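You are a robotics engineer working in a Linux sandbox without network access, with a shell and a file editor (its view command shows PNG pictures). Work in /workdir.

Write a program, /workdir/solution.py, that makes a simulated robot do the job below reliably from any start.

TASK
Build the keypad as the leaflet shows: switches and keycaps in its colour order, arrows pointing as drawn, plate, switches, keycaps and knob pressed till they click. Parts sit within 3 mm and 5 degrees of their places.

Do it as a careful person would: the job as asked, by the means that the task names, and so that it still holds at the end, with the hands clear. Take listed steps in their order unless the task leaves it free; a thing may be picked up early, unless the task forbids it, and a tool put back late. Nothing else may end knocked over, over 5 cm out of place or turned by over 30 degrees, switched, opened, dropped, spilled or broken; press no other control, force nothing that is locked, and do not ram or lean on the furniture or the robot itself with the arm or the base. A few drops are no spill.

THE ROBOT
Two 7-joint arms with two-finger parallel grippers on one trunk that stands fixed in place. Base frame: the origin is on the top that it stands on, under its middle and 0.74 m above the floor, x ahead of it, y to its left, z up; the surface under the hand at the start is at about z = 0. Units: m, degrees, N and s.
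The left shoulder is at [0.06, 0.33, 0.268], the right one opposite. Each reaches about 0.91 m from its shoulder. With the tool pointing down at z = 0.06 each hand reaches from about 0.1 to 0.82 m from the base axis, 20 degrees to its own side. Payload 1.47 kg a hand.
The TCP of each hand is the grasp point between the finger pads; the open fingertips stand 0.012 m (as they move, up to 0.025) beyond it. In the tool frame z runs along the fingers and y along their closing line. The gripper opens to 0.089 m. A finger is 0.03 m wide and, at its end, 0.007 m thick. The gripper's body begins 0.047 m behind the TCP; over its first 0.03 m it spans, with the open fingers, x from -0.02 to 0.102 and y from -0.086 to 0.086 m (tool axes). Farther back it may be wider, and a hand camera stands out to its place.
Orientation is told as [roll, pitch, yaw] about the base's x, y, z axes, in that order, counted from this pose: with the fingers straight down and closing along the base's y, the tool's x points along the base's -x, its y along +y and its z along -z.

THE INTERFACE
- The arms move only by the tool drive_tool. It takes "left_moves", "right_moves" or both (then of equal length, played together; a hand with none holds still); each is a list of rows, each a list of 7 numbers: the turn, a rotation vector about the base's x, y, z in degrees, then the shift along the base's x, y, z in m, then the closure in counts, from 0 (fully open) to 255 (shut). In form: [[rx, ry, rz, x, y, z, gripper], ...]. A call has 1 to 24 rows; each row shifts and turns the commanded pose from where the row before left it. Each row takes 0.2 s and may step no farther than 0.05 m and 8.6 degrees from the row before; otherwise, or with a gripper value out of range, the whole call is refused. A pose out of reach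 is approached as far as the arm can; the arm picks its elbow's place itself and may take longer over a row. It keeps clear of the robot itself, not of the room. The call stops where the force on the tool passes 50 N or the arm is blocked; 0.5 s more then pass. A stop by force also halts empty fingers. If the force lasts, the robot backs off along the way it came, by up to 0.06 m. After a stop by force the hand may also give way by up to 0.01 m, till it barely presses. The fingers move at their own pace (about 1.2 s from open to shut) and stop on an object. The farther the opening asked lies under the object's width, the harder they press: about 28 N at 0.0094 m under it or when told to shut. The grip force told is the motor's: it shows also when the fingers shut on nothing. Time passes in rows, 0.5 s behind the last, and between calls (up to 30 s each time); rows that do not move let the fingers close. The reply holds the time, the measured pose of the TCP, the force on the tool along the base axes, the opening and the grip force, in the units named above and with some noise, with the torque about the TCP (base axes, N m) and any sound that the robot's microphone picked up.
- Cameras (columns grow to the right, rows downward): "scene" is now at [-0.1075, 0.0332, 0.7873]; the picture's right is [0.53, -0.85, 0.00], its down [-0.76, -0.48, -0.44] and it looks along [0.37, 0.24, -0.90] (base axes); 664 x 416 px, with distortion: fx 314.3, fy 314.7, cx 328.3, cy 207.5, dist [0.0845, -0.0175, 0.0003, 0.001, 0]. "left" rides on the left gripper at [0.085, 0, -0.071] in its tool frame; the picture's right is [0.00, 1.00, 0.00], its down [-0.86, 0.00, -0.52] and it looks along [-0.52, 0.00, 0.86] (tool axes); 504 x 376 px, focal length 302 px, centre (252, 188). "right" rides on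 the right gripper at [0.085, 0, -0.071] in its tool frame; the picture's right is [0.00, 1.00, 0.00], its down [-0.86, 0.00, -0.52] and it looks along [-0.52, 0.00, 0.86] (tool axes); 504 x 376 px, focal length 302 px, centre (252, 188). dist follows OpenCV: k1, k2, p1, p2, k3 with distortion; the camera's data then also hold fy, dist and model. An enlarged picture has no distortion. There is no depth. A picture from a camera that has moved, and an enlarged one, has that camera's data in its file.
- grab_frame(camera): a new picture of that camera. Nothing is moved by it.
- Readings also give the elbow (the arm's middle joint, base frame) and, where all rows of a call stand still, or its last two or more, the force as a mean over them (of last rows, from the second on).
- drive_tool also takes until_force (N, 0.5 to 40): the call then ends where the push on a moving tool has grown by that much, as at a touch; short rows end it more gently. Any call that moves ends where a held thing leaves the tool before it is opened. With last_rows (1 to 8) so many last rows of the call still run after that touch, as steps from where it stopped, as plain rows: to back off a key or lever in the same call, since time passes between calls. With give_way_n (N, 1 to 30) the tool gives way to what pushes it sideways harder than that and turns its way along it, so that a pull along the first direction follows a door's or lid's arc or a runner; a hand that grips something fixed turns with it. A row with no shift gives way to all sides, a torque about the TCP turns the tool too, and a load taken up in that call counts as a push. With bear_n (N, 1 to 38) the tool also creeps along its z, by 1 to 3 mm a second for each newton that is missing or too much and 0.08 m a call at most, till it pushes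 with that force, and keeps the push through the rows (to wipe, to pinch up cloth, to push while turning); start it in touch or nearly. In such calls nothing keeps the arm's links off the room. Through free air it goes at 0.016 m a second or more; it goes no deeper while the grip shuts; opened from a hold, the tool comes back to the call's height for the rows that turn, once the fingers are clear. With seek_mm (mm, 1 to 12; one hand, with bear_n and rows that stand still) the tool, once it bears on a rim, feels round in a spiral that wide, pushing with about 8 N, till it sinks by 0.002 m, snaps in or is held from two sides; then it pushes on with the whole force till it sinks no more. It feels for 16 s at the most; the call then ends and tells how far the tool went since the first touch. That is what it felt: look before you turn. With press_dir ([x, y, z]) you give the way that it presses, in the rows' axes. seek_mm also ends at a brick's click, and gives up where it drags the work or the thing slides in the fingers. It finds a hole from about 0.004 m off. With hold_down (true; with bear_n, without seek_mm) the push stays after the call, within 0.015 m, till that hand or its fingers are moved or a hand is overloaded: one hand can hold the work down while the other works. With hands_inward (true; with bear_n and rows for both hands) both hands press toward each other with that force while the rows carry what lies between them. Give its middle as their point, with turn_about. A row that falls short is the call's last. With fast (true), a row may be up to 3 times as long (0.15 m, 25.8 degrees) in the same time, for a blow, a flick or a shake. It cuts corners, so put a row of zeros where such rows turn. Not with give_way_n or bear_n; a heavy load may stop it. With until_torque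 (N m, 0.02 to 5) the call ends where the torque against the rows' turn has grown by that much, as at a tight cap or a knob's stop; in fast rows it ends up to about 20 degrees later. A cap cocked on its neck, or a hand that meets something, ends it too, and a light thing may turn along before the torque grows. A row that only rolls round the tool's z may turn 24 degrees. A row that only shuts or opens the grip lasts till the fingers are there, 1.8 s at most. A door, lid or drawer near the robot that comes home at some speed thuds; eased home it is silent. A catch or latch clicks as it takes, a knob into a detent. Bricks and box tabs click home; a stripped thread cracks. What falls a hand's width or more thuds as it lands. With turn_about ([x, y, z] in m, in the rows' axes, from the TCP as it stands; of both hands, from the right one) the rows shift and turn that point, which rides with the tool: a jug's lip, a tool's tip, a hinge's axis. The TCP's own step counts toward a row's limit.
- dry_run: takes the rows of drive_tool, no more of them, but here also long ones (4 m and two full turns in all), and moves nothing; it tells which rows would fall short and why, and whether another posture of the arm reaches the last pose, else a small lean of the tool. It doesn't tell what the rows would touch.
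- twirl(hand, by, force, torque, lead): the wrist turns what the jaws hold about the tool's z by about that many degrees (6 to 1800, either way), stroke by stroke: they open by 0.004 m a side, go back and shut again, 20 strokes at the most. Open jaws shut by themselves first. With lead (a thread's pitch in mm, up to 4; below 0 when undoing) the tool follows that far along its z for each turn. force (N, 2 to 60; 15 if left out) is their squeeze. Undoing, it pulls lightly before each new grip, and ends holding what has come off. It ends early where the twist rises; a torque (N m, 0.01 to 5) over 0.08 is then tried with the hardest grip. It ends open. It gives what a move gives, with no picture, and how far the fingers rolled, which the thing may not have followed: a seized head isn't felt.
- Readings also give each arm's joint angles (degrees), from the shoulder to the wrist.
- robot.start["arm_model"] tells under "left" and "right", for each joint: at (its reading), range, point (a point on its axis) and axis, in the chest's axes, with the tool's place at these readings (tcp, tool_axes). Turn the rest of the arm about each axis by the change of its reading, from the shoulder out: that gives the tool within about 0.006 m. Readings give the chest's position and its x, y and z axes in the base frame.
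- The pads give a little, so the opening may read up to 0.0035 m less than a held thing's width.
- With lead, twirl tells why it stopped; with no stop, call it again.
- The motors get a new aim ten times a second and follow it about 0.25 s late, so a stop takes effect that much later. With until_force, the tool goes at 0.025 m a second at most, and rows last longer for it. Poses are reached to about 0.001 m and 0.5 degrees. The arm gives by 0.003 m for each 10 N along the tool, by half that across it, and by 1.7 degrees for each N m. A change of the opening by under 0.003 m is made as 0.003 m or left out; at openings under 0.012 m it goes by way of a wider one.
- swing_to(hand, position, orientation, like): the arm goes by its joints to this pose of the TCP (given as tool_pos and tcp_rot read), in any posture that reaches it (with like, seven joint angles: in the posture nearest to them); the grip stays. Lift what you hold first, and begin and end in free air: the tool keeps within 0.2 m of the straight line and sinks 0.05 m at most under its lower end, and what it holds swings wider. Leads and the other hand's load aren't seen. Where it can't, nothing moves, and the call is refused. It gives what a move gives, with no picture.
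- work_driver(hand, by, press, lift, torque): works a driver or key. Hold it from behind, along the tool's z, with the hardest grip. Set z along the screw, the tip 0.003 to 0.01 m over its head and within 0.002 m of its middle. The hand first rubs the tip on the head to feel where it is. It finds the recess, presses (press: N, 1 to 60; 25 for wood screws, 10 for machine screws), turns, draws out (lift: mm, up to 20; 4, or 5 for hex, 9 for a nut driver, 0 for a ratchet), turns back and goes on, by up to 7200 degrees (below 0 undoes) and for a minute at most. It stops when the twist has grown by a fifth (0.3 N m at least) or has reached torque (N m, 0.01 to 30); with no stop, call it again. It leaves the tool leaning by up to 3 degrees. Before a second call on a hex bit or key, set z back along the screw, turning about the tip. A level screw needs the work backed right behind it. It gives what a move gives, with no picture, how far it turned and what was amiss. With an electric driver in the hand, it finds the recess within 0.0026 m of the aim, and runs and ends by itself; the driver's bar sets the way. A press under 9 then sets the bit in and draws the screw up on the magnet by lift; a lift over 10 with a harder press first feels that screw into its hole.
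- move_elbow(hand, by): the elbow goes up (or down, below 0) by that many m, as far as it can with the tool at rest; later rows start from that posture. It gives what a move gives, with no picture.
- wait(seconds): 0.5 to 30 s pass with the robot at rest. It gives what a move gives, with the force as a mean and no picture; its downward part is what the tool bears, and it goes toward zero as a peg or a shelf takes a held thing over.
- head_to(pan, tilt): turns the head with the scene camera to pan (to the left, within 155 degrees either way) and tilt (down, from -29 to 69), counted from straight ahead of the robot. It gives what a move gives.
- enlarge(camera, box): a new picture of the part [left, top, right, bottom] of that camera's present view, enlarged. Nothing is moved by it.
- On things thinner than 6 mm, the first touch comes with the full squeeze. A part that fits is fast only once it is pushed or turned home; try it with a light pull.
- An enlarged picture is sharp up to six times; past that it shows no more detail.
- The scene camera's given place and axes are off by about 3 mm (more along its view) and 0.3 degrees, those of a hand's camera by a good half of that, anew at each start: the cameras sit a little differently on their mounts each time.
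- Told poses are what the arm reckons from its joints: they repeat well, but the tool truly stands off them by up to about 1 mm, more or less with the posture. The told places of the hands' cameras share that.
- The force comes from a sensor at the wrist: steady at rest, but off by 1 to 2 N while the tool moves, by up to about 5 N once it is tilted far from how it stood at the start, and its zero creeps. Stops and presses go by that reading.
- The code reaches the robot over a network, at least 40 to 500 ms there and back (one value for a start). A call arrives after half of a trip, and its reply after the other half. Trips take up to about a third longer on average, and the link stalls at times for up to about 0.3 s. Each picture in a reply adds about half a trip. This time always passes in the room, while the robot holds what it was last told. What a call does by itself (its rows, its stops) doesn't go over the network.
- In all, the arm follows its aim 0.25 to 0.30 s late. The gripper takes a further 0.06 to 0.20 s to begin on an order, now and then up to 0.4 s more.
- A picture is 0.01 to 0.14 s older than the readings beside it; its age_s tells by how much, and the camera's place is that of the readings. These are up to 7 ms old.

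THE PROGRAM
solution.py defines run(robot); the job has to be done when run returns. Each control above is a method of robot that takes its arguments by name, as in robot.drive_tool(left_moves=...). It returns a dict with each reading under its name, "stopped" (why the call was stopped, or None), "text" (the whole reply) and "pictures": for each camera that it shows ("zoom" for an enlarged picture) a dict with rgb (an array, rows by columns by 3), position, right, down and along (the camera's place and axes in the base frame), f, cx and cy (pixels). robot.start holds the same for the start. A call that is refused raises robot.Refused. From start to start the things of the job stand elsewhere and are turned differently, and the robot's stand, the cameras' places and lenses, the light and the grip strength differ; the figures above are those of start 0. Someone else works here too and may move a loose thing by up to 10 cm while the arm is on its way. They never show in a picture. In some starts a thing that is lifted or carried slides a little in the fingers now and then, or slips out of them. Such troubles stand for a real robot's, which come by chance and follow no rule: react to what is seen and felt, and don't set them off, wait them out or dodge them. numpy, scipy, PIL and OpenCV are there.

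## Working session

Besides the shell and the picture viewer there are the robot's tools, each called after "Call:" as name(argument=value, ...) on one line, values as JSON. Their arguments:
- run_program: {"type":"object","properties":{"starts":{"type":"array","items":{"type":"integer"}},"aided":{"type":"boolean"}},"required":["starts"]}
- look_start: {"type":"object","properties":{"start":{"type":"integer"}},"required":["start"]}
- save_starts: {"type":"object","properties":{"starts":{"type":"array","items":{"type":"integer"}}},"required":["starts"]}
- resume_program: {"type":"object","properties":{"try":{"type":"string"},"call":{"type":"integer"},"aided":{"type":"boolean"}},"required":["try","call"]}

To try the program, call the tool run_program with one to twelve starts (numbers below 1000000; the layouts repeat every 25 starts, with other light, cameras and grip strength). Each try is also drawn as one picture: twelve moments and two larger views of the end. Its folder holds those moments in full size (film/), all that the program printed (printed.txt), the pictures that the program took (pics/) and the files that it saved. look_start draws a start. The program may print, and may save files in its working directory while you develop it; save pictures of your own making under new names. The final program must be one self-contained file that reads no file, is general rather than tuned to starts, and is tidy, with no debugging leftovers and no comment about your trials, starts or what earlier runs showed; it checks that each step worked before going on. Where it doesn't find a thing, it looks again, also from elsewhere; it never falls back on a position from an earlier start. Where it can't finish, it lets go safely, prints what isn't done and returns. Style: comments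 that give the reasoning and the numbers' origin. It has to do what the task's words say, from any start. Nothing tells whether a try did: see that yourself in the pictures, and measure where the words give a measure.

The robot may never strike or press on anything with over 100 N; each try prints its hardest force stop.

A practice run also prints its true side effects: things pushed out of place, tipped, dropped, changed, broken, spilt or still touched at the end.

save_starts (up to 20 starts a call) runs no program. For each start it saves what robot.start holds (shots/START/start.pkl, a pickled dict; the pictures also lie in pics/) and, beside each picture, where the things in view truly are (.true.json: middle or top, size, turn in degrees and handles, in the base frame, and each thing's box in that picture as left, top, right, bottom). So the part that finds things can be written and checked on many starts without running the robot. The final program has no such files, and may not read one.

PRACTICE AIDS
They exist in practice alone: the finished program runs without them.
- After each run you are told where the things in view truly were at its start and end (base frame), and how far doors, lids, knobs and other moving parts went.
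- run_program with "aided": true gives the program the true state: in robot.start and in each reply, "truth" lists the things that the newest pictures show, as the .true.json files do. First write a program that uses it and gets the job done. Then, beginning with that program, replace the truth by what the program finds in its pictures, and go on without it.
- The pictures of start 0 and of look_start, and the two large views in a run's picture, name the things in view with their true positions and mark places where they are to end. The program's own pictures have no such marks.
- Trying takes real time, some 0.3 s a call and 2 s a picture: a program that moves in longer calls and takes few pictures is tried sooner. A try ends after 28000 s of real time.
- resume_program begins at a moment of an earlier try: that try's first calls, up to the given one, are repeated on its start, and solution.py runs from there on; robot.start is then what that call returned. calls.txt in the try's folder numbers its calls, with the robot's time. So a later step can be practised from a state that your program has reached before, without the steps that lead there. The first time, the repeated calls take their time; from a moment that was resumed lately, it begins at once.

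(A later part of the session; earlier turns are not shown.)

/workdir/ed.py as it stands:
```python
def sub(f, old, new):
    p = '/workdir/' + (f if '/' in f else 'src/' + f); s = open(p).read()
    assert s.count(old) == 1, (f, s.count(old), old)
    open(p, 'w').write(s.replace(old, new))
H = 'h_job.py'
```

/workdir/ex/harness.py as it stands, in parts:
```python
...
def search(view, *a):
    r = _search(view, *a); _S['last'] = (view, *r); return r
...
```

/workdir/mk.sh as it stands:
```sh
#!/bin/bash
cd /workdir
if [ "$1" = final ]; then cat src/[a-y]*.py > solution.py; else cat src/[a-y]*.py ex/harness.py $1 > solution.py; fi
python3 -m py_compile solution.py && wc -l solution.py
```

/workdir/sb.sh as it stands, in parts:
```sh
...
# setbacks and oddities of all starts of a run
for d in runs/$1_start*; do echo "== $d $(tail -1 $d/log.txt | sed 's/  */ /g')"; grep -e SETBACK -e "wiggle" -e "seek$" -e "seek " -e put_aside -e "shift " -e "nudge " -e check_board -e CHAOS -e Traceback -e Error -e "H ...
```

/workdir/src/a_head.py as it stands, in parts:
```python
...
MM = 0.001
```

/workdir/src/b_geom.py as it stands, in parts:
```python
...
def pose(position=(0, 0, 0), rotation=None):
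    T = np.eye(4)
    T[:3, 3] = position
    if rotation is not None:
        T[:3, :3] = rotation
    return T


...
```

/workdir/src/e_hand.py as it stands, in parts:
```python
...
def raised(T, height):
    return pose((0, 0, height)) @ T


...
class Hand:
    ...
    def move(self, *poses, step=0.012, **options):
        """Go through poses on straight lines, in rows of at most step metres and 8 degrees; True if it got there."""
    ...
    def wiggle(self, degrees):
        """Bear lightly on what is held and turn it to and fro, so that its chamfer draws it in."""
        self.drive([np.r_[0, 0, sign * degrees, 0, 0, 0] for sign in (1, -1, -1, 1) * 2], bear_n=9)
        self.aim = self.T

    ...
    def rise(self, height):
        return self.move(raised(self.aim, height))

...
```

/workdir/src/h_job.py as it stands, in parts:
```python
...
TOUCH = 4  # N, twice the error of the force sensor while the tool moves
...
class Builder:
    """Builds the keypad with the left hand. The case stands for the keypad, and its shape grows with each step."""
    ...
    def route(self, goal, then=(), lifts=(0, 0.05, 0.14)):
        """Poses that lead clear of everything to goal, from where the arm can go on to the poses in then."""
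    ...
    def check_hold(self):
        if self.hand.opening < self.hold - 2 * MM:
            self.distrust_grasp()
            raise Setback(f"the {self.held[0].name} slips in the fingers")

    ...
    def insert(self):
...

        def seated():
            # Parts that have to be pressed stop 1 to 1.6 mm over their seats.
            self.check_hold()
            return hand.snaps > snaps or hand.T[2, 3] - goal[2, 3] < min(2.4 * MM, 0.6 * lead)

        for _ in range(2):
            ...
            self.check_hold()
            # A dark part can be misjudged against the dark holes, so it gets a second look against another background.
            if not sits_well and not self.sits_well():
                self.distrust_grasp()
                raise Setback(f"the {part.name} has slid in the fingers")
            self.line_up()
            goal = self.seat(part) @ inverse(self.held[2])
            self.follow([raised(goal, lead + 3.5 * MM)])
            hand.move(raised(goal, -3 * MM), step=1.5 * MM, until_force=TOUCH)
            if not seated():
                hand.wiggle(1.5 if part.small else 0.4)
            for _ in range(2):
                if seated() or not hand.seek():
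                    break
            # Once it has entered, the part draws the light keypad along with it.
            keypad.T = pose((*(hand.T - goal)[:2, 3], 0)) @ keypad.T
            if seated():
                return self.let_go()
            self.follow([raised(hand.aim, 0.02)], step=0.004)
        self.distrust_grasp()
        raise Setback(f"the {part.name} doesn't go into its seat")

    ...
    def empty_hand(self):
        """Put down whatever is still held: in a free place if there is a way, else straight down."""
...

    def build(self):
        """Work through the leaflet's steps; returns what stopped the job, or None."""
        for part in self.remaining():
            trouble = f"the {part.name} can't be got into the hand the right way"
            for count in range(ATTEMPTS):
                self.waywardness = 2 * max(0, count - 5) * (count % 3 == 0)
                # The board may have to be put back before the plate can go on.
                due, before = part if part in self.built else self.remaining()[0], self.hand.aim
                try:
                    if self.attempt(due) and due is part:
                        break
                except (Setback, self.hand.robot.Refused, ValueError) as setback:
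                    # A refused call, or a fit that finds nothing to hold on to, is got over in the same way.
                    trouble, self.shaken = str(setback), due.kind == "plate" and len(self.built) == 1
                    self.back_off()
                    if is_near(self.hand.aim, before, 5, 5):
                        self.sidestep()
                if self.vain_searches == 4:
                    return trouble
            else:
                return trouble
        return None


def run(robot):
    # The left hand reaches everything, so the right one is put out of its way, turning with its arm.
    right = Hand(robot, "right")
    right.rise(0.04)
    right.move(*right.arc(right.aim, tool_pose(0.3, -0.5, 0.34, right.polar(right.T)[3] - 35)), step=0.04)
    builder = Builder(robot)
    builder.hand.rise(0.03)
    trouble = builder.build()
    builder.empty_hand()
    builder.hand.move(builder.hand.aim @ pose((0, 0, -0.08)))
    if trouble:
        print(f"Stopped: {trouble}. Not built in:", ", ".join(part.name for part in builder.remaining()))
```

```bash
cd /workdir && cat > t42.py <<'EOF'
import glob, re, numpy as np
rows = []
for d in sorted(glob.glob('runs/04[67]_start*') + glob.glob('runs/05[346]_start*')):
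    part = None; seq = []; act = False; hz = None; op = None
    for l in open(d + '/log.txt'):
        m = re.search(r'\] *attempt (.*)', l)
        if m: part = m.group(1).strip()
        m = re.search(r'in hand .* mm \[(.*)\] freez=(\S+) op=(\S+)', l)
        if m: hz = float(m.group(1).split()[2]); op = float(m.group(3))
        if 'keypad moved' in l:
            if act and seq: rows.append((d[5:], part, seq, 'retry', hz0, op))
            act, seq, hz0 = True, [], hz
        elif act:
            m = re.search(r'seat frame \(.*,(.*) y', l)
            if m and (not seq or seq[-1] != float(m.group(1))): seq.append(float(m.group(1)))
            if re.search(r'\] +wiggle', l): seq.append('w')
            if re.search(r'\] +seek', l): seq.append('s')
            if 'HEARD snap' in l: seq.append('SNAP')
            if re.search(r'\] +press', l) or 'SETBACK' in l or 'seated' in l:
                rows.append((d[5:], part, seq, 'fail' if 'SETBACK' in l else 'ok', hz0, op)); act = False; seq = []
for kind in ('board', 'plate', 'switch', 'keycap', 'knob'):
    R = [r for r in rows if r[1].endswith(kind)]
    first = np.array([r[2][0] for r in R if r[2] and isinstance(r[2][0], float)])
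    last = np.array([[x for x in r[2] if isinstance(x, float)][-1] for r in R if r[3] == 'ok' and 'SNAP' not in r[2]])
    bins = np.arange(-1, 10, .4)
    print(kind, len(R)); print(' bins ', ' '.join(f'{b:4.1f}' for b in bins[:-1]))
    print(' first', ' '.join(f'{c:4d}' for c in np.histogram(first, bins)[0])); print(' last ', ' '.join(f'{c:4d}' for c in np.histogram(last, bins)[0]))
    if kind != 'board':
        for r in R:
            if 's' in r[2] or r[3] != 'ok': print('   ', r[0], r[1][:6], *r[2], r[3], 'hz', r[4], 'op', r[5])
EOF
python3 t42.py
```

```text
board 39
 bins  -1.0 -0.6 -0.2  0.2  0.6  1.0  1.4  1.8  2.2  2.6  3.0  3.4  3.8  4.2  4.6  5.0  5.4  5.8  6.2  6.6  7.0  7.4  7.8  8.2  8.6  9.0  9.4
 first    3    9    9    4    2    0    4    3    1    1    1    0    0    0    0    0    0    0    0    0    0    0    0    1    0    0    0
 last     3   13   11    4    2    0    4    0    0    0    0    0    0    0    0    0    0    0    0    0    0    0    0    0    0    0    0
plate 38
 bins  -1.0 -0.6 -0.2  0.2  0.6  1.0  1.4  1.8  2.2  2.6  3.0  3.4  3.8  4.2  4.6  5.0  5.4  5.8  6.2  6.6  7.0  7.4  7.8  8.2  8.6  9.0  9.4
 first    0    0    0    1    1   13    1    0    0    1    2    3    1    1    0    0    5    3    4    1    1    0    0    0    0    0    0
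 last     0    0    1    6    7   21    3    0    0    0    0    0    0    0    0    0    0    0    0    0    0    0    0    0    0    0    0
    046_start53 plate 6.0 w 5.2 s 0.5 ok hz 0.52 op 50.0
    047_start31 plate 6.2 w 5.4 s 0.5 ok hz 0.08 op 50.0
    047_start35 plate 6.1 w 5.0 s 0.6 ok hz 0.17 op 50.0
    053_start54 plate 6.0 w 5.7 s 1.1 ok hz 0.78 op 50.0
    053_start57 plate 6.7 w 4.1 s 1.4 ok hz 1.17 op 49.9
    053_start58 plate 5.8 w 3.4 s 1.0 ok hz 0.74 op 49.9
    054_start79 plate 5.5 w 4.3 s 1.4 ok hz 0.8 op 49.9
    054_start82 plate 6.3 w 5.6 s 0.9 ok hz -0.35 op 50.0
    054_start85 plate 6.3 w 5.1 s 1.0 ok hz -0.38 op 50.2
    056_start100 plate 7.0 w 3.3 s 1.4 ok hz 0.25 op 50.0
    056_start83 plate 5.8 w 3.7 s 0.2 ok hz 0.26 op 50.0
switch 154
 bins  -1.0 -0.6 -0.2  0.2  0.6  1.0  1.4  1.8  2.2  2.6  3.0  3.4  3.8  4.2  4.6  5.0  5.4  5.8  6.2  6.6  7.0  7.4  7.8  8.2  8.6  9.0  9.4
 first    0    0    0    0    2   29   30    9    1    0    1   18   21   29    2    4    7    0    1    0    0    0    0    0    0    0    0
 last     0    0    0    0    4   62   50   13    3    0    0    0    0    0    0    0    0    0    0    0    0    0    0    0    0    0    0
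    046_start51 brown  5.7 w 5.7 s 2.0 ok hz 0.54 op 14.4
    053_start57 brown  5.5 w 5.5 s 1.6 ok hz 0.67 op 14.5
    054_start76 blue s 5.0 w 5.0 s 2.1 ok hz 0.3 op 14.4
    056_start100 red sw 5.8 w 2.7 s 2.4 ok hz 0.9 op 14.4
    056_start100 blue s 5.3 w 2.5 s 2.4 11.4 retry hz 0.05 op 14.4
    056_start100 blue s 6.4 w 6.4 s 2.8 s 2.2 ok hz 0.07 op 14.4
    056_start100 brown  5.6 w 2.4 s 3.0 12.0 retry hz 1.48 op 14.4
    056_start102 red sw 5.6 w 5.2 s 1.6 ok hz 0.42 op 14.3
    056_start107 red sw 5.3 w 5.3 s 1.8 ok hz 0.89 op 14.5
keycap 155
 bins  -1.0 -0.6 -0.2  0.2  0.6  1.0  1.4  1.8  2.2  2.6  3.0  3.4  3.8  4.2  4.6  5.0  5.4  5.8  6.2  6.6  7.0  7.4  7.8  8.2  8.6  9.0  9.4
 first    0    0    0    1    2   74   54   16    3    3    0    0    0    0    1    0    0    0    0    0    0    0    0    0    0    0    0
 last     0    0    0    1    2   74   55   17    2    0    0    0    0    0    0    0    0    0    0    0    0    0    0    0    0    0    0
    046_start52 green  fail hz 0.52 op 18.0
    054_start75 orange 2.6 w 2.3 s 2.3 10.6 retry hz -1.53 op 17.3
    054_start75 orange 2.6 w 2.2 s 2.6 fail hz -1.59 op 17.3
    056_start100 orange 2.6 w 2.3 s 2.3 ok hz 0.13 op 18.1
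    056_start100 teal k 4.8 w 2.3 s 2.2 ok hz 1.06 op 18.1
knob 38
 bins  -1.0 -0.6 -0.2  0.2  0.6  1.0  1.4  1.8  2.2  2.6  3.0  3.4  3.8  4.2  4.6  5.0  5.4  5.8  6.2  6.6  7.0  7.4  7.8  8.2  8.6  9.0  9.4
 first    0    0    2   15    4    1    0    0    0    0    0    0    0    0    0    0    0    0    0    0    2    5    6    2    0    0    1
 last     0    2    7   20    5    1    0    0    1    0    0    0    0    0    0    0    0    0    0    0    0    0    0    0    0    0    0
    056_start110 knob 9.4 w 2.5 s 0.5 ok hz -0.71 op 19.5
```

```bash
cd /workdir && for s in 100 110 83; do grep -B4 "a finger met" runs/056_start$s/log.txt | sed -e 's/  */ /g' | cut -c1-220; n=$(grep "a finger met" runs/056_start$s/log.txt | sed 's/^\[ *\([0-9]*\).*/\1/'); echo; done; python3 - <<'EOF'
import glob,re
import numpy as np
out=[]
for d in sorted(glob.glob('/workdir/runs/05[346]_start*')):
    g=None
    for l in open(d+'/log.txt'):
        m=re.search(r'grasp G\(fine=(\w+).*world \(.*?,.*?,(\S+) y\S+ t(\S+)\)',l)
        if m: g=(m.group(1),float(m.group(2)),m.group(3)); continue
        m=re.search(r'stopped: stopped in row (\d+).*\[.*, (\S+)\] (\[.*\])',l)
        if m and g: print(d[-12:],g,'row',m.group(1),'short %.1f'%(float(m.group(2))*1000-g[1]),m.group(3))
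        if 'gripped' in l or 'SETBACK' in l: g=None
EOF
```

```text
[ 421 664] take teal keycap [4]
[ 425 670] see teal keycap (255.4,154.8,0.7 y-73.5 t0.6) q=0.92 OK (255.2,155.3,0.0 y-73.5 t0.0)
[ 427 672] grasp G(fine=True askew=0 c=0.0 (6.5,0.0,26.3 y0.0 t180.0)) world (257.0,149.1,26.3 y0.0 t180.0) j [27.0, -23.6, 18.8, 168.4, 13.0, 34.6, -39.6]
[ 428 675] stopped: stopped in row 15 (left hand): the force on the tool changed by as muc [0.2571, 0.1487, 0.039] [0.6, 0.6, -0.5]
[ 428 675] SETBACK a finger met something beside the teal keycap

[ 418 620] take purple keycap [4]
[ 422 626] see purple keycap (195.4,262.6,0.2 y161.7 t0.1) q=0.92 OK (195.2,262.7,0.0 y161.7 t0.0)
[ 424 629] grasp G(fine=False askew=0 c=9.8 (-2.1,0.0,30.1 y0.0 t161.0)) world (197.2,262.0,30.1 y161.7 t161.0) j [19.4, -29.7, 4.9, 170.7, 4.8, 58.1, 1.8]
[ 425 633] stopped: stopped in row 19 (left hand): the force on the tool changed by as muc [0.1982, 0.261, 0.034] [0.9, 0.7, 0.5]
[ 425 633] SETBACK a finger met something beside the purple keycap

[ 293 488] see green keycap (121.8,256.2,-0.0 y-95.9 t0.0) q=0.78 OK (121.8,256.2,0.0 y-95.9 t0.0)
[ 294 488] DRY 5 left hand would fall short row 4 (row 4: the arm would meet the robot's body; short by 0.023 m and 0.0 degrees; no clear posture reaches the last pose from here; it does with the tool turned by [-10.0, 1
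[ 298 498] see green keycap (121.6,256.5,0.2 y-95.9 t0.2) q=0.81 OK (121.7,256.8,0.0 y-95.9 t0.0)
[ 300 504] grasp G(fine=False askew=0 c=11.1 (6.0,-0.0,30.6 y180.0 t153.0)) world (121.0,250.8,30.6 y84.1 t153.0) j [53.3, -40.4, 29.6, 176.2, 9.0, 66.2, -28.9]
[ 303 513] SETBACK a finger met something beside the green keycap

056_start100 ('True', 26.3, '180.0') row 19 short 0.0 [0.1, 0.5, -0.5]
056_start100 ('True', 26.3, '180.0') row 19 short -0.7 [0.4, 0.9, -0.8]
056_start100 ('True', 26.3, '180.0') row 15 short 12.7 [0.6, 0.6, -0.5]
056_start103 ('True', 26.3, '180.0') row 19 short -0.9 [0.1, 0.7, 0.4]
056_start110 ('False', 30.1, '161.0') row 19 short 3.9 [0.9, 0.7, 0.5]
056_start110 ('True', 26.3, '180.0') row 19 short -0.9 [0.8, 0.9, 0.1]
/056_start83 ('False', 28.2, '153.0') row 10 short 1.0 [-0.6, -0.2, 1.4]
```

```bash
cd /workdir && cat > e3.py <<'EOF'
from ed import *
sub(H, '''        def seated():
            # Parts that have to be pressed stop 1 to 1.6 mm over their seats.
            self.check_hold()
            return hand.snaps > snaps or hand.T[2, 3] - goal[2, 3] < min(2.4 * MM, 0.6 * lead)
''', '''        def seated():
            self.check_hold()
            return hand.snaps > snaps or hand.T[2, 3] - goal[2, 3] < limit
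''')
sub(H, '''            hand.move(raised(goal, -3 * MM), step=1.5 * MM, until_force=TOUCH)
            if not seated():
                hand.wiggle(1.5 if part.small else 0.4)
''', '''            hand.move(raised(goal, -3 * MM), step=1.5 * MM, until_force=TOUCH)
            # Parts that have to be pressed stop 1 to 1.6 mm over their seats, and heights are known to 1 mm.
            limit = min(2.4 * MM, 0.6 * lead)
            if not seated():
                hand.wiggle(1.5 if part.small else 0.4)
                # A small part is now either in or on the rim. Seeking when it is in would only drag the keypad round.
                limit = min(3.4 * MM, 0.85 * lead) if part.small else limit
''')
sub(H, '''    builder = Builder(robot)
    builder.hand.rise(0.03)
    trouble = builder.build()
    builder.empty_hand()
    builder.hand.move(builder.hand.aim @ pose((0, 0, -0.08)))
''', '''    builder = Builder(robot)
    builder.hand.rise(0.03)
    home = builder.hand.aim
    trouble = builder.build()
    builder.empty_hand()
    builder.withdraw(home)
''')
sub(H, '''    def build(self):''', '''    def withdraw(self, home):
        """Take the hand clear of the work and, if there is a way, back to where it began."""
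        self.hand.move(self.hand.aim @ pose((0, 0, -0.08)))
        poses = self.route(home)
        if poses:
            self.hand.move(*poses, step=0.04)

    def build(self):''')
EOF
python3 e3.py && awk 'length($0) > 120 { print FILENAME":"FNR": "length($0)": "$0 }' src/*.py; ./mk.sh final; cp -r src src_057
```

```text
1992 solution.py
```

Call:
run_program(starts=[12,13,14,15,16,17,18,19,20,21,22,23])

```text
start 12: the program ran to its end; ended at 649 s after 466 calls; force stops 0; side effects: none; picture: runs/057_start12/film.png
truly, at the start (base frame, m): keypad case middle [0.228, 0.16, 0.01], turned -168.0 degrees; keypad board middle [0.187, 0.05, 0.015], turned 54.0 degrees; switch plate middle [0.304, -0.008, 0.017], turned -94.0 degrees; red key switch middle [0.097, 0.224, 0.008], turned -173.0 degrees; blue key switch middle [0.477, 0.125, 0.008], turned -168.0 degrees; yellow key switch middle [0.311, 0.45, 0.008], turned 155.0 degrees; green keycap middle [0.41, 0.455, 0.006], turned -162.0 degrees; orange keycap middle [0.335, 0.199, 0.006], turned 83.0 degrees; purple keycap middle [0.102, 0.179, 0.006], turned 49.0 degrees; teal keycap middle [0.311, 0.329, 0.012], turned -25.0 degrees; volume knob middle [0.396, 0.177, 0.008], turned -28.0 degrees; leaflet middle [0.603, 0.138, 0.133], turned -91.0 degrees; switch holder middle [0.341, 0.339, 0.003], turned -90.0 degrees; plate holder middle [0.304, -0.008, 0.007], turned -94.0 degrees; phone case pack middle [0.798, -0.034, 0.248], turned -90.0 degrees; scrap tray middle [0.36, -0.19, 0.013], turned -90.0 degrees
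truly, at the end (base frame, m): keypad case middle [0.229, 0.159, 0.01], turned -168.0 degrees; keypad board middle [0.229, 0.16, 0.022], turned -168.0 degrees; switch plate middle [0.229, 0.159, 0.019], turned -168.0 degrees; orange keycap middle [0.254, 0.165, 0.033], turned 102.0 degrees; purple keycap middle [0.236, 0.161, 0.033], turned -168.0 degrees; teal keycap middle [0.217, 0.157, 0.033], turned -167.0 degrees; volume knob middle [0.19, 0.151, 0.03], turned 118.0 degrees; plate holder middle [0.304, -0.008, 0.007], turned -94.0 degrees; switch holder middle [0.341, 0.339, 0.003], turned -90.0 degrees; clear dome middle [0.395, -0.503, 0.026], turned -90.0 degrees; camera parts holder middle [0.33, -0.545, 0.003], turned -90.0 degrees; leaflet middle [0.599, -0.4, 0.133], turned -90.0 degrees; leaflet middle [0.603, 0.138, 0.133], turned -91.0 degrees; scrap tray middle [0.36, -0.19, 0.013], turned -90.0 degrees; new lens middle [0.25, -0.23, 0.012], turned -90.0 degrees

start 13: the program ran to its end; ended at 881 s after 567 calls; force stops 1, the hardest at 60 N; side effects: none; picture: runs/057_start13/film.png
truly, at the start (base frame, m): keypad case middle [0.305, 0.16, 0.01], turned 26.0 degrees; keypad board middle [0.139, 0.008, 0.014], turned -28.0 degrees; switch plate middle [0.276, -0.006, 0.017], turned -84.0 degrees; red key switch middle [0.415, 0.161, 0.008], turned -85.0 degrees; blue key switch middle [0.164, 0.341, 0.008], turned 72.0 degrees; brown key switch middle [0.182, 0.153, 0.008], turned -165.0 degrees; yellow key switch middle [0.446, 0.028, 0.008], turned 99.0 degrees; green keycap middle [0.204, 0.377, 0.01], turned -54.0 degrees; orange keycap middle [0.503, 0.422, 0.006], turned 120.0 degrees; purple keycap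 middle [0.154, 0.244, 0.006], turned 88.0 degrees; teal keycap middle [0.286, 0.33, 0.012], turned -149.0 degrees; volume knob middle [0.174, -0.083, 0.014], turned 13.0 degrees; leaflet middle [0.605, 0.159, 0.133], turned -91.0 degrees; switch holder middle [0.32, 0.337, 0.003], turned -90.0 degrees; phone case pack middle [0.798, -0.034, 0.248], turned -90.0 degrees; plate holder middle [0.276, -0.006, 0.007], turned -84.0 degrees
truly, at the end (base frame, m): keypad case middle [0.306, 0.159, 0.01], turned 26.0 degrees; keypad board middle [0.305, 0.159, 0.022], turned 26.0 degrees; switch plate middle [0.306, 0.159, 0.019], turned 26.0 degrees; blue key switch middle [0.282, 0.148, 0.024], turned 116.0 degrees; brown key switch middle [0.3, 0.156, 0.024], turned -154.0 degrees; yellow key switch middle [0.317, 0.165, 0.024], turned 26.0 degrees; green keycap middle [0.265, 0.139, 0.033], turned 26.0 degrees; orange keycap middle [0.282, 0.148, 0.033], turned -154.0 degrees; purple keycap middle [0.3, 0.156, 0.033], turned 26.0 degrees; teal keycap middle [0.317, 0.165, 0.033], turned 26.0 degrees; volume knob middle [0.341, 0.177, 0.03], turned 56.0 degrees; switch holder middle [0.32, 0.337, 0.003], turned -90.0 degrees; plate holder middle [0.276, -0.006, 0.007], turned -84.0 degrees; leaflet middle [0.605, 0.159, 0.133], turned -91.0 degrees; clear dome middle [0.395, -0.503, 0.026], turned -90.0 degrees; camera parts holder middle [0.33, -0.545, 0.003], turned -90.0 degrees

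start 14: the program ran to its end; ended at 659 s after 458 calls; force stops 0; side effects: none; picture: runs/057_start14/film.png
truly, at the start (base frame, m): keypad case middle [0.231, 0.071, 0.01], turned 81.0 degrees; keypad board middle [0.347, -0.155, 0.016], turned -180.0 degrees; switch plate middle [0.235, -0.117, 0.017], turned -86.0 degrees; red key switch middle [0.179, 0.34, 0.008], turned 115.0 degrees; brown key switch middle [0.154, 0.098, 0.008], turned -180.0 degrees; yellow key switch middle [0.163, 0.188, 0.008], turned 111.0 degrees; green keycap middle [0.33, -0.001, 0.006], turned 37.0 degrees; orange keycap middle [0.382, 0.299, 0.009], turned -91.0 degrees; teal keycap middle [0.348, 0.082, 0.006], turned -71.0 degrees; volume knob middle [0.333, 0.162, 0.014], turned 139.0 degrees; leaflet middle [0.549, 0.07, 0.133], turned -90.0 degrees; switch holder middle [0.325, 0.227, 0.003], turned -91.0 degrees; phone case pack middle [0.748, -0.134, 0.248], turned -90.0 degrees; plate holder middle [0.235, -0.117, 0.007], turned -86.0 degrees; earphone pack middle [0.737, -0.287, 0.248], turned -90.0 degrees
truly, at the end (base frame, m): keypad case middle [0.232, 0.07, 0.01], turned 81.0 degrees; keypad board middle [0.232, 0.07, 0.022], turned 81.0 degrees; switch plate middle [0.232, 0.07, 0.019], turned 81.0 degrees; blue key switch middle [0.228, 0.045, 0.024], turned -99.0 degrees; brown key switch middle [0.231, 0.063, 0.024], turned -99.0 degrees; yellow key switch middle [0.234, 0.082, 0.024], turned -99.0 degrees; green keycap middle [0.225, 0.026, 0.033], turned 80.0 degrees; orange keycap middle [0.228, 0.045, 0.033], turned 81.0 degrees; purple keycap middle [0.231, 0.063, 0.033], turned 81.0 degrees; teal keycap middle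 [0.234, 0.082, 0.033], turned 81.0 degrees; volume knob middle [0.238, 0.109, 0.03], turned -51.0 degrees; clear dome middle [0.345, -0.603, 0.026], turned -90.0 degrees; leaflet middle [0.548, -0.5, 0.133], turned -90.0 degrees; camera parts holder middle [0.28, -0.645, 0.003], turned -90.0 degrees; new lens middle [0.2, -0.33, 0.012], turned -90.0 degrees; scrap tray middle [0.31, -0.29, 0.013], turned -90.0 degrees

start 15: the program ran to its end; ended at 709 s after 505 calls; force stops 0; side effects: none; picture: runs/057_start15/film.png
truly, at the start (base frame, m): keypad case middle [0.276, 0.116, 0.01], turned -105.0 degrees; keypad board middle [0.127, 0.147, 0.01], turned -99.0 degrees; switch plate middle [0.309, -0.064, 0.017], turned -89.0 degrees; red key switch middle [0.218, 0.276, 0.014], turned -161.0 degrees; blue key switch middle [0.289, 0.245, 0.014], turned 5.0 degrees; brown key switch middle [0.169, 0.0, 0.008], turned -22.0 degrees; yellow key switch middle [0.329, 0.409, 0.008], turned -153.0 degrees; green keycap middle [0.179, 0.162, 0.006], turned 122.0 degrees; orange keycap middle [0.298, 0.318, 0.012], turned 105.0 degrees; purple keycap middle [0.43, 0.377, 0.006], turned 17.0 degrees; volume knob middle [0.376, 0.262, 0.014], turned 37.0 degrees; leaflet middle [0.538, 0.11, 0.133], turned -91.0 degrees; plate holder middle [0.309, -0.064, 0.007], turned -89.0 degrees; phone case pack middle [0.748, -0.084, 0.248], turned -90.0 degrees; card reader pack middle [0.745, 0.07, 0.488], turned -90.0 degrees; holder pack middle [0.75, -0.084, 0.488], turned -90.0 degrees
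truly, at the end (base frame, m): keypad case middle [0.275, 0.114, 0.01], turned -105.0 degrees; keypad board middle [0.274, 0.114, 0.022], turned -105.0 degrees; switch plate middle [0.275, 0.114, 0.019], turned -105.0 degrees; brown key switch middle [0.277, 0.121, 0.024], turned 75.0 degrees; yellow key switch middle [0.272, 0.102, 0.024], turned 165.0 degrees; green keycap middle [0.286, 0.158, 0.033], turned -105.0 degrees; orange keycap middle [0.281, 0.139, 0.033], turned 75.0 degrees; purple keycap middle [0.277, 0.121, 0.033], turned -105.0 degrees; teal keycap middle [0.272, 0.102, 0.033], turned -105.0 degrees; volume knob middle [0.264, 0.075, 0.03], turned -121.0 degrees; clear dome middle [0.345, -0.553, 0.026], turned -90.0 degrees; camera parts holder middle [0.28, -0.595, 0.003], turned -90.0 degrees; leaflet middle [0.549, -0.45, 0.133], turned -90.0 degrees; new lens middle [0.2, -0.28, 0.012], turned -90.0 degrees; scrap tray middle [0.31, -0.24, 0.013], turned -90.0 degrees

start 16: the program ran to its end; ended at 750 s after 458 calls; force stops 0; side effects: none; picture: runs/057_start16/film.png
truly, at the start (base frame, m): keypad case middle [0.239, 0.133, 0.01], turned 9.0 degrees; keypad board middle [0.197, -0.041, 0.015], turned -93.0 degrees; switch plate middle [0.312, -0.001, 0.017], turned -88.0 degrees; red key switch middle [0.427, 0.13, 0.008], turned 149.0 degrees; blue key switch middle [0.194, 0.237, 0.007], turned -33.0 degrees; brown key switch middle [0.197, 0.194, 0.008], turned -111.0 degrees; yellow key switch middle [0.431, 0.185, 0.008], turned -82.0 degrees; green keycap middle [0.35, 0.205, 0.006], turned 88.0 degrees; orange keycap middle [0.405, 0.47, 0.006], turned 49.0 degrees; purple keycap middle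 [0.099, 0.199, 0.006], turned 47.0 degrees; volume knob middle [0.478, -0.039, 0.008], turned -97.0 degrees; leaflet middle [0.602, 0.212, 0.133], turned -89.0 degrees; plate holder middle [0.312, -0.001, 0.007], turned -88.0 degrees; phone case pack middle [0.798, -0.034, 0.248], turned -90.0 degrees; scrap tray middle [0.36, -0.19, 0.013], turned -90.0 degrees; earphone pack middle [0.787, -0.187, 0.248], turned -90.0 degrees
truly, at the end (base frame, m): keypad case middle [0.239, 0.133, 0.01], turned 9.0 degrees; keypad board middle [0.239, 0.133, 0.022], turned 9.0 degrees; switch plate middle [0.239, 0.133, 0.019], turned 9.0 degrees; red key switch middle [0.195, 0.126, 0.024], turned -81.0 degrees; blue key switch middle [0.214, 0.128, 0.024], turned 99.0 degrees; brown key switch middle [0.232, 0.131, 0.024], turned -81.0 degrees; yellow key switch middle [0.251, 0.134, 0.024], turned 99.0 degrees; green keycap middle [0.195, 0.126, 0.033], turned 9.0 degrees; orange keycap middle [0.214, 0.128, 0.033], turned 99.0 degrees; purple keycap middle [0.232, 0.131, 0.033], turned 9.0 degrees; teal keycap middle [0.251, 0.134, 0.033], turned 9.0 degrees; volume knob middle [0.278, 0.139, 0.03], turned -126.0 degrees; clear dome middle [0.395, -0.503, 0.026], turned -90.0 degrees; camera parts holder middle [0.33, -0.545, 0.003], turned -90.0 degrees; leaflet middle [0.599, -0.4, 0.133], turned -90.0 degrees; new lens middle [0.25, -0.23, 0.012], turned -90.0 degrees

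start 17: the program ran to its end; ended at 898 s after 566 calls; force stops 0; side effects: none; picture: runs/057_start17/film.png
truly, at the start (base frame, m): keypad case middle [0.403, 0.162, 0.01], turned 164.0 degrees; keypad board middle [0.228, 0.067, 0.018], turned -86.0 degrees; switch plate middle [0.32, -0.01, 0.017], turned -90.0 degrees; blue key switch middle [0.288, 0.245, 0.008], turned -46.0 degrees; brown key switch middle [0.238, 0.262, 0.008], turned -133.0 degrees; yellow key switch middle [0.352, 0.24, 0.008], turned 77.0 degrees; green keycap middle [0.174, 0.229, 0.006], turned 113.0 degrees; orange keycap middle [0.42, 0.429, 0.006], turned 20.0 degrees; purple keycap middle [0.213, 0.193, 0.006], turned 167.0 degrees; teal keycap middle [0.268, 0.162, 0.006], turned -87.0 degrees; volume knob middle [0.458, -0.023, 0.008], turned 97.0 degrees; switch holder middle [0.278, 0.382, 0.003], turned -88.0 degrees; leaflet middle [0.599, 0.17, 0.133], turned -90.0 degrees; phone case pack middle [0.798, -0.034, 0.248], turned -90.0 degrees; plate holder middle [0.32, -0.01, 0.007], turned -90.0 degrees; earphone pack middle [0.787, -0.187, 0.248], turned -90.0 degrees
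truly, at the end (base frame, m): keypad case middle [0.382, 0.159, 0.01], turned 164.0 degrees; keypad board middle [0.383, 0.159, 0.022], turned 164.0 degrees; switch plate middle [0.382, 0.159, 0.019], turned 165.0 degrees; green keycap middle [0.426, 0.147, 0.033], turned 164.0 degrees; orange keycap middle [0.407, 0.152, 0.033], turned -15.0 degrees; purple keycap middle [0.389, 0.157, 0.033], turned 164.0 degrees; teal keycap middle [0.371, 0.162, 0.033], turned 164.0 degrees; volume knob middle [0.344, 0.169, 0.03], turned -122.0 degrees; switch holder middle [0.278, 0.382, 0.003], turned -88.0 degrees; clear dome middle [0.395, -0.503, 0.026], turned -90.0 degrees; camera parts holder middle [0.33, -0.545, 0.003], turned -90.0 degrees; leaflet middle [0.599, -0.4, 0.133], turned -90.0 degrees; new lens middle [0.25, -0.23, 0.012], turned -90.0 degrees

start 18: the program ran to its end; ended at 754 s after 462 calls; force stops 0; side effects: none; picture: runs/057_start18/film.png
truly, at the start (base frame, m): keypad case middle [0.257, 0.078, 0.01], turned -93.0 degrees; keypad board middle [0.125, 0.059, 0.01], turned 92.0 degrees; switch plate middle [0.347, -0.117, 0.017], turned -93.0 degrees; red key switch middle [0.168, 0.182, 0.008], turned -121.0 degrees; blue key switch middle [0.141, -0.052, 0.008], turned 83.0 degrees; brown key switch middle [0.42, 0.052, 0.008], turned -39.0 degrees; yellow key switch middle [0.46, 0.336, 0.008], turned 6.0 degrees; green keycap middle [0.154, 0.068, 0.006], turned -3.0 degrees; orange keycap middle [0.315, -0.002, 0.006], turned 163.0 degrees; purple keycap middle [0.369, 0.103, 0.006], turned -119.0 degrees; teal keycap middle [0.445, 0.122, 0.006], turned -147.0 degrees; volume knob middle [0.174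, -0.098, 0.008], turned -167.0 degrees; leaflet middle [0.599, 0.07, 0.133], turned -90.0 degrees; switch holder middle [0.32, 0.237, 0.003], turned -90.0 degrees; plate holder middle [0.347, -0.117, 0.007], turned -93.0 degrees
truly, at the end (base frame, m): keypad case middle [0.255, 0.077, 0.01], turned -93.0 degrees; keypad board middle [0.256, 0.076, 0.022], turned -93.0 degrees; switch plate middle [0.255, 0.077, 0.019], turned -93.0 degrees; red key switch middle [0.258, 0.122, 0.024], turned -93.0 degrees; blue key switch middle [0.257, 0.103, 0.024], turned -94.0 degrees; brown key switch middle [0.256, 0.084, 0.024], turned -3.0 degrees; yellow key switch middle [0.254, 0.065, 0.024], turned -3.0 degrees; green keycap middle [0.258, 0.122, 0.033], turned -94.0 degrees; orange keycap middle [0.257, 0.103, 0.033], turned -3.0 degrees; purple keycap middle [0.256, 0.084, 0.033], turned -93.0 degrees; teal keycap middle [0.254, 0.065, 0.033], turned -93.0 degrees; volume knob middle [0.253, 0.036, 0.03], turned -155.0 degrees; plate holder middle [0.347, -0.117, 0.007], turned -93.0 degrees; switch holder middle [0.32, 0.237, 0.003], turned -90.0 degrees; clear dome middle [0.395, -0.603, 0.026], turned -90.0 degrees; leaflet middle [0.599, 0.07, 0.133], turned -90.0 degrees

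start 19: the program ran to its end; ended at 720 s after 475 calls; force stops 0; side effects: none; picture: runs/057_start19/film.png
truly, at the start (base frame, m): keypad case middle [0.242, 0.169, 0.01], turned 18.0 degrees; keypad board middle [0.23, -0.087, 0.016], turned 176.0 degrees; switch plate middle [0.317, -0.021, 0.017], turned -83.0 degrees; red key switch middle [0.11, 0.212, 0.008], turned 91.0 degrees; blue key switch middle [0.464, 0.401, 0.008], turned -94.0 degrees; brown key switch middle [0.321, 0.318, 0.014], turned 92.0 degrees; yellow key switch middle [0.118, 0.112, 0.008], turned 77.0 degrees; green keycap middle [0.363, 0.146, 0.006], turned -45.0 degrees; orange keycap middle [0.4, 0.229, 0.006], turned -77.0 degrees; purple keycap middle [0.464, 0.27, 0.006], turned -80.0 degrees; volume knob middle [0.408, 0.17, 0.008], turned -54.0 degrees; leaflet middle [0.595, 0.139, 0.133], turned -90.0 degrees; plate holder middle [0.317, -0.021, 0.007], turned -83.0 degrees; switch holder middle [0.32, 0.337, 0.003], turned -90.0 degrees; scrap tray middle [0.36, -0.19, 0.013], turned -90.0 degrees; phone case pack middle [0.798, -0.033, 0.248], turned -90.0 degrees
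truly, at the end (base frame, m): keypad case middle [0.243, 0.169, 0.01], turned 18.0 degrees; switch plate middle [0.243, 0.169, 0.019], turned 18.0 degrees; red key switch middle [0.2, 0.155, 0.024], turned -162.0 degrees; blue key switch middle [0.218, 0.161, 0.024], turned 18.0 degrees; brown key switch middle [0.236, 0.167, 0.024], turned -162.0 degrees; green keycap middle [0.2, 0.155, 0.033], turned 18.0 degrees; orange keycap middle [0.218, 0.161, 0.033], turned 18.0 degrees; purple keycap middle [0.236, 0.167, 0.033], turned 18.0 degrees; teal keycap middle [0.254, 0.173, 0.033], turned 18.0 degrees; volume knob middle [0.282, 0.181, 0.03], turned 103.0 degrees; clear dome middle [0.395, -0.503, 0.026], turned -90.0 degrees; switch holder middle [0.32, 0.338, 0.003], turned -90.0 degrees; camera parts holder middle [0.33, -0.545, 0.003], turned -90.0 degrees; leaflet middle [0.599, -0.4, 0.133], turned -90.0 degrees; new lens middle [0.25, -0.23, 0.012], turned -90.0 degrees; leaflet middle [0.595, 0.139, 0.133], turned -90.0 degrees

start 20: the program ran to its end; ended at 744 s after 450 calls; force stops 0; side effects: none; picture: runs/057_start20/film.png
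truly, at the start (base frame, m): keypad case middle [0.189, 0.167, 0.01], turned -141.0 degrees; keypad board middle [0.198, 0.004, 0.019], turned 13.0 degrees; switch plate middle [0.32, -0.01, 0.017], turned -90.0 degrees; red key switch middle [0.394, 0.153, 0.008], turned 25.0 degrees; blue key switch middle [0.323, 0.466, 0.008], turned 64.0 degrees; yellow key switch middle [0.395, 0.335, 0.014], turned -156.0 degrees; green keycap middle [0.458, 0.356, 0.006], turned -177.0 degrees; purple keycap middle [0.358, 0.109, 0.006], turned 156.0 degrees; teal keycap middle [0.415, 0.242, 0.006], turned -11.0 degrees; volume knob middle [0.064, 0.07, 0.008], turned -95.0 degrees; leaflet middle [0.599, 0.17, 0.133], turned -90.0 degrees; plate holder middle [0.32, -0.01, 0.007], turned -90.0 degrees; phone case pack middle [0.798, -0.034, 0.248], turned -90.0 degrees; switch holder middle [0.32, 0.337, 0.003], turned -90.0 degrees; scrap tray middle [0.36, -0.19, 0.013], turned -90.0 degrees; earphone pack middle [0.787, -0.187, 0.248], turned -90.0 degrees
truly, at the end (base frame, m): keypad case middle [0.19, 0.167, 0.01], turned -141.0 degrees; keypad board middle [0.19, 0.166, 0.022], turned -141.0 degrees; switch plate middle [0.19, 0.167, 0.019], turned -141.0 degrees; red key switch middle [0.225, 0.195, 0.024], turned 39.0 degrees; orange keycap middle [0.21, 0.183, 0.033], turned -141.0 degrees; purple keycap middle [0.195, 0.171, 0.033], turned -141.0 degrees; teal keycap middle [0.18, 0.159, 0.033], turned -141.0 degrees; volume knob middle [0.158, 0.141, 0.03], turned -78.0 degrees; plate holder middle [0.32, -0.01, 0.007], turned -90.0 degrees; switch holder middle [0.32, 0.337, 0.003], turned -90.0 degrees; clear dome middle [0.395, -0.503, 0.026],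 turned -90.0 degrees; camera parts holder middle [0.33, -0.545, 0.003], turned -90.0 degrees; leaflet middle [0.599, -0.4, 0.133], turned -90.0 degrees; new lens middle [0.25, -0.23, 0.012], turned -90.0 degrees; scrap tray middle [0.36, -0.19, 0.013], turned -90.0 degrees; leaflet middle [0.599, 0.17, 0.133], turned -90.0 degrees

start 21: the program ran to its end; ended at 1337 s after 858 calls; force stops 0; side effects: none; picture: runs/057_start21/film.png
truly, at the start (base frame, m): keypad case middle [0.31, 0.215, 0.01], turned -89.0 degrees; keypad board middle [0.139, 0.241, 0.01], turned -17.0 degrees; switch plate middle [0.289, 0.047, 0.017], turned -92.0 degrees; red key switch middle [0.193, 0.357, 0.007], turned 102.0 degrees; blue key switch middle [0.234, 0.251, 0.008], turned -31.0 degrees; brown key switch middle [0.374, 0.177, 0.008], turned 120.0 degrees; yellow key switch middle [0.409, 0.216, 0.008], turned 137.0 degrees; green keycap middle [0.14, 0.074, 0.006], turned -11.0 degrees; orange keycap middle [0.175, 0.308, 0.006], turned -159.0 degrees; volume knob middle [0.371, 0.298, 0.008], turned -160.0 degrees; switch holder middle [0.311, 0.426, 0.003], turned -80.0 degrees; leaflet middle [0.577, 0.278, 0.133], turned -94.0 degrees; plate holder middle [0.289, 0.047, 0.007], turned -92.0 degrees; scrap tray middle [0.36, -0.14, 0.013], turned -90.0 degrees; new lens middle [0.25, -0.18, 0.012], turned -90.0 degrees; phone case pack middle [0.798, 0.016, 0.248], turned -90.0 degrees
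truly, at the end (base frame, m): keypad case middle [0.31, 0.215, 0.01], turned -89.0 degrees; keypad board middle [0.311, 0.215, 0.022], turned -89.0 degrees; switch plate middle [0.288, 0.046, 0.017], turned -91.0 degrees; blue key switch middle [0.234, 0.251, 0.008], turned -31.0 degrees; brown key switch middle [0.374, 0.177, 0.008], turned 120.0 degrees; yellow key switch middle [0.409, 0.216, 0.008], turned 137.0 degrees; green keycap middle [0.14, 0.074, 0.006], turned -11.0 degrees; purple keycap middle [0.303, 0.52, 0.006], turned -50.0 degrees; volume knob middle [0.371, 0.298, 0.008], turned -160.0 degrees; switch holder middle [0.311, 0.426, 0.003], turned -80.0 degrees; clear dome middle [0.395, -0.453, 0.026], turned -90.0 degrees; leaflet middle [0.577, 0.278, 0.133], turned -94.0 degrees; camera parts holder middle [0.33, -0.495, 0.003], turned -90.0 degrees; leaflet middle [0.599, -0.35, 0.133], turned -90.0 degrees
Stopped: the fingers can't get at the plate. Not built in: plate, red switch, blue switch, brown switch, yellow switch, green keycap, orange keycap, purple keycap, teal keycap, knob

start 22: the program ran to its end; ended at 1030 s after 580 calls; force stops 0; side effects: none; picture: runs/057_start22/film.png
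truly, at the start (base frame, m): keypad case middle [0.346, 0.225, 0.01], turned -42.0 degrees; keypad board middle [0.201, 0.135, 0.016], turned -98.0 degrees; switch plate middle [0.315, 0.062, 0.017], turned -89.0 degrees; red key switch middle [0.45, 0.2, 0.008], turned 115.0 degrees; blue key switch middle [0.232, 0.279, 0.008], turned 61.0 degrees; brown key switch middle [0.336, 0.482, 0.008], turned 133.0 degrees; green keycap middle [0.431, 0.529, 0.006], turned -174.0 degrees; orange keycap middle [0.334, 0.406, 0.012], turned 132.0 degrees; teal keycap middle [0.162, 0.347, 0.006], turned 146.0 degrees; volume knob middle [0.133, 0.056, 0.008], turned 78.0 degrees; plate holder middle [0.315, 0.062, 0.007], turned -89.0 degrees; leaflet middle [0.58, 0.272, 0.133], turned -91.0 degrees; scrap tray middle [0.36, -0.14, 0.013], turned -90.0 degrees; phone case pack middle [0.798, 0.016, 0.248], turned -90.0 degrees; switch holder middle [0.32, 0.379, 0.003], turned -90.0 degrees; earphone pack middle [0.788, -0.137, 0.248], turned -90.0 degrees
truly, at the end (base frame, m): keypad case middle [0.346, 0.225, 0.01], turned -42.0 degrees; keypad board middle [0.345, 0.225, 0.022], turned -42.0 degrees; switch plate middle [0.346, 0.225, 0.019], turned -42.0 degrees; yellow key switch middle [0.355, 0.216, 0.024], turned 48.0 degrees; green keycap middle [0.312, 0.255, 0.033], turned -43.0 degrees; orange keycap middle [0.326, 0.242, 0.033], turned 138.0 degrees; purple keycap middle [0.341, 0.229, 0.033], turned -42.0 degrees; teal keycap middle [0.355, 0.216, 0.033], turned -42.0 degrees; volume knob middle [0.375, 0.198, 0.03], turned 133.0 degrees; clear dome middle [0.395, -0.453, 0.026], turned -90.0 degrees; camera parts holder middle [0.33, -0.495,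 0.003], turned -90.0 degrees; switch holder middle [0.32, 0.379, 0.003], turned -90.0 degrees; leaflet middle [0.599, -0.35, 0.133], turned -90.0 degrees; leaflet middle [0.58, 0.272, 0.133], turned -91.0 degrees

start 23: the program ran to its end; ended at 1163 s after 693 calls; force stops 0; side effects: none; picture: runs/057_start23/film.png
truly, at the start (base frame, m): keypad case middle [0.329, 0.244, 0.01], turned 30.0 degrees; keypad board middle [0.18, 0.335, 0.014], turned -174.0 degrees; switch plate middle [0.326, 0.022, 0.017], turned -94.0 degrees; red key switch middle [0.144, 0.112, 0.008], turned -80.0 degrees; blue key switch middle [0.142, 0.213, 0.008], turned 142.0 degrees; brown key switch middle [0.337, 0.52, 0.008], turned 26.0 degrees; yellow key switch middle [0.225, 0.147, 0.008], turned 87.0 degrees; green keycap middle [0.449, 0.281, 0.006], turned -52.0 degrees; orange keycap middle [0.484, 0.514, 0.006], turned 106.0 degrees; purple keycap middle [0.393, 0.431, 0.012], turned 87.0 degrees; volume knob middle [0.193, 0.242, 0.008], turned 134.0 degrees; switch holder middle [0.315, 0.384, 0.003], turned -90.0 degrees; leaflet middle [0.591, 0.23, 0.133], turned -93.0 degrees; plate holder middle [0.326, 0.022, 0.007], turned -94.0 degrees; scrap tray middle [0.36, -0.14, 0.013], turned -90.0 degrees; phone case pack middle [0.798, 0.017, 0.248], turned -90.0 degrees
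truly, at the end (base frame, m): keypad case middle [0.327, 0.24, 0.01], turned 30.0 degrees; keypad board middle [0.18, 0.335, 0.014], turned -174.0 degrees; switch plate middle [0.326, 0.022, 0.017], turned -94.0 degrees; red key switch middle [0.144, 0.112, 0.008], turned -80.0 degrees; blue key switch middle [0.142, 0.213, 0.008], turned 142.0 degrees; yellow key switch middle [0.225, 0.147, 0.008], turned 87.0 degrees; green keycap middle [0.449, 0.281, 0.006], turned -52.0 degrees; volume knob middle [0.193, 0.242, 0.008], turned 134.0 degrees; switch holder middle [0.315, 0.384, 0.003], turned -90.0 degrees; clear dome middle [0.395, -0.453, 0.026], turned -90.0 degrees; leaflet middle [0.591, 0.23, 0.133], turned -93.0 degrees; camera parts holder middle [0.33, -0.495, 0.003], turned -90.0 degrees; leaflet middle [0.599, -0.35, 0.133], turned -90.0 degrees; phone case pack middle [0.803, 0.323, 0.488], turned -90.0 degrees
Stopped: the fingers can't get at the board. Not built in: board, plate, red switch, blue switch, brown switch, yellow switch, green keycap, orange keycap, purple keycap, teal keycap, knob
```

```bash
cd /workdir; ls runs/057_start21/pics | head -20; ls runs/057_start23/film; ls runs/057_start23/pics | wc -l
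```

```text
000_left.json
000_left.png
000_right.json
000_right.png
000_scene.json
000_scene.png
010_zoom.json
010_zoom.png
011_left.json
011_left.png
017_zoom.json
017_zoom.png
018_left.json
018_left.png
023_zoom.json
023_zoom.png
024_left.json
024_left.png
025_zoom.json
025_zoom.png
00_0s.png
01_39s.png
02_81s.png
03_119s.png
04_181s.png
05_261s.png
06_372s.png
07_522s.png
08_721s.png
09_849s.png
10_998s.png
11_1163s.png
322
```

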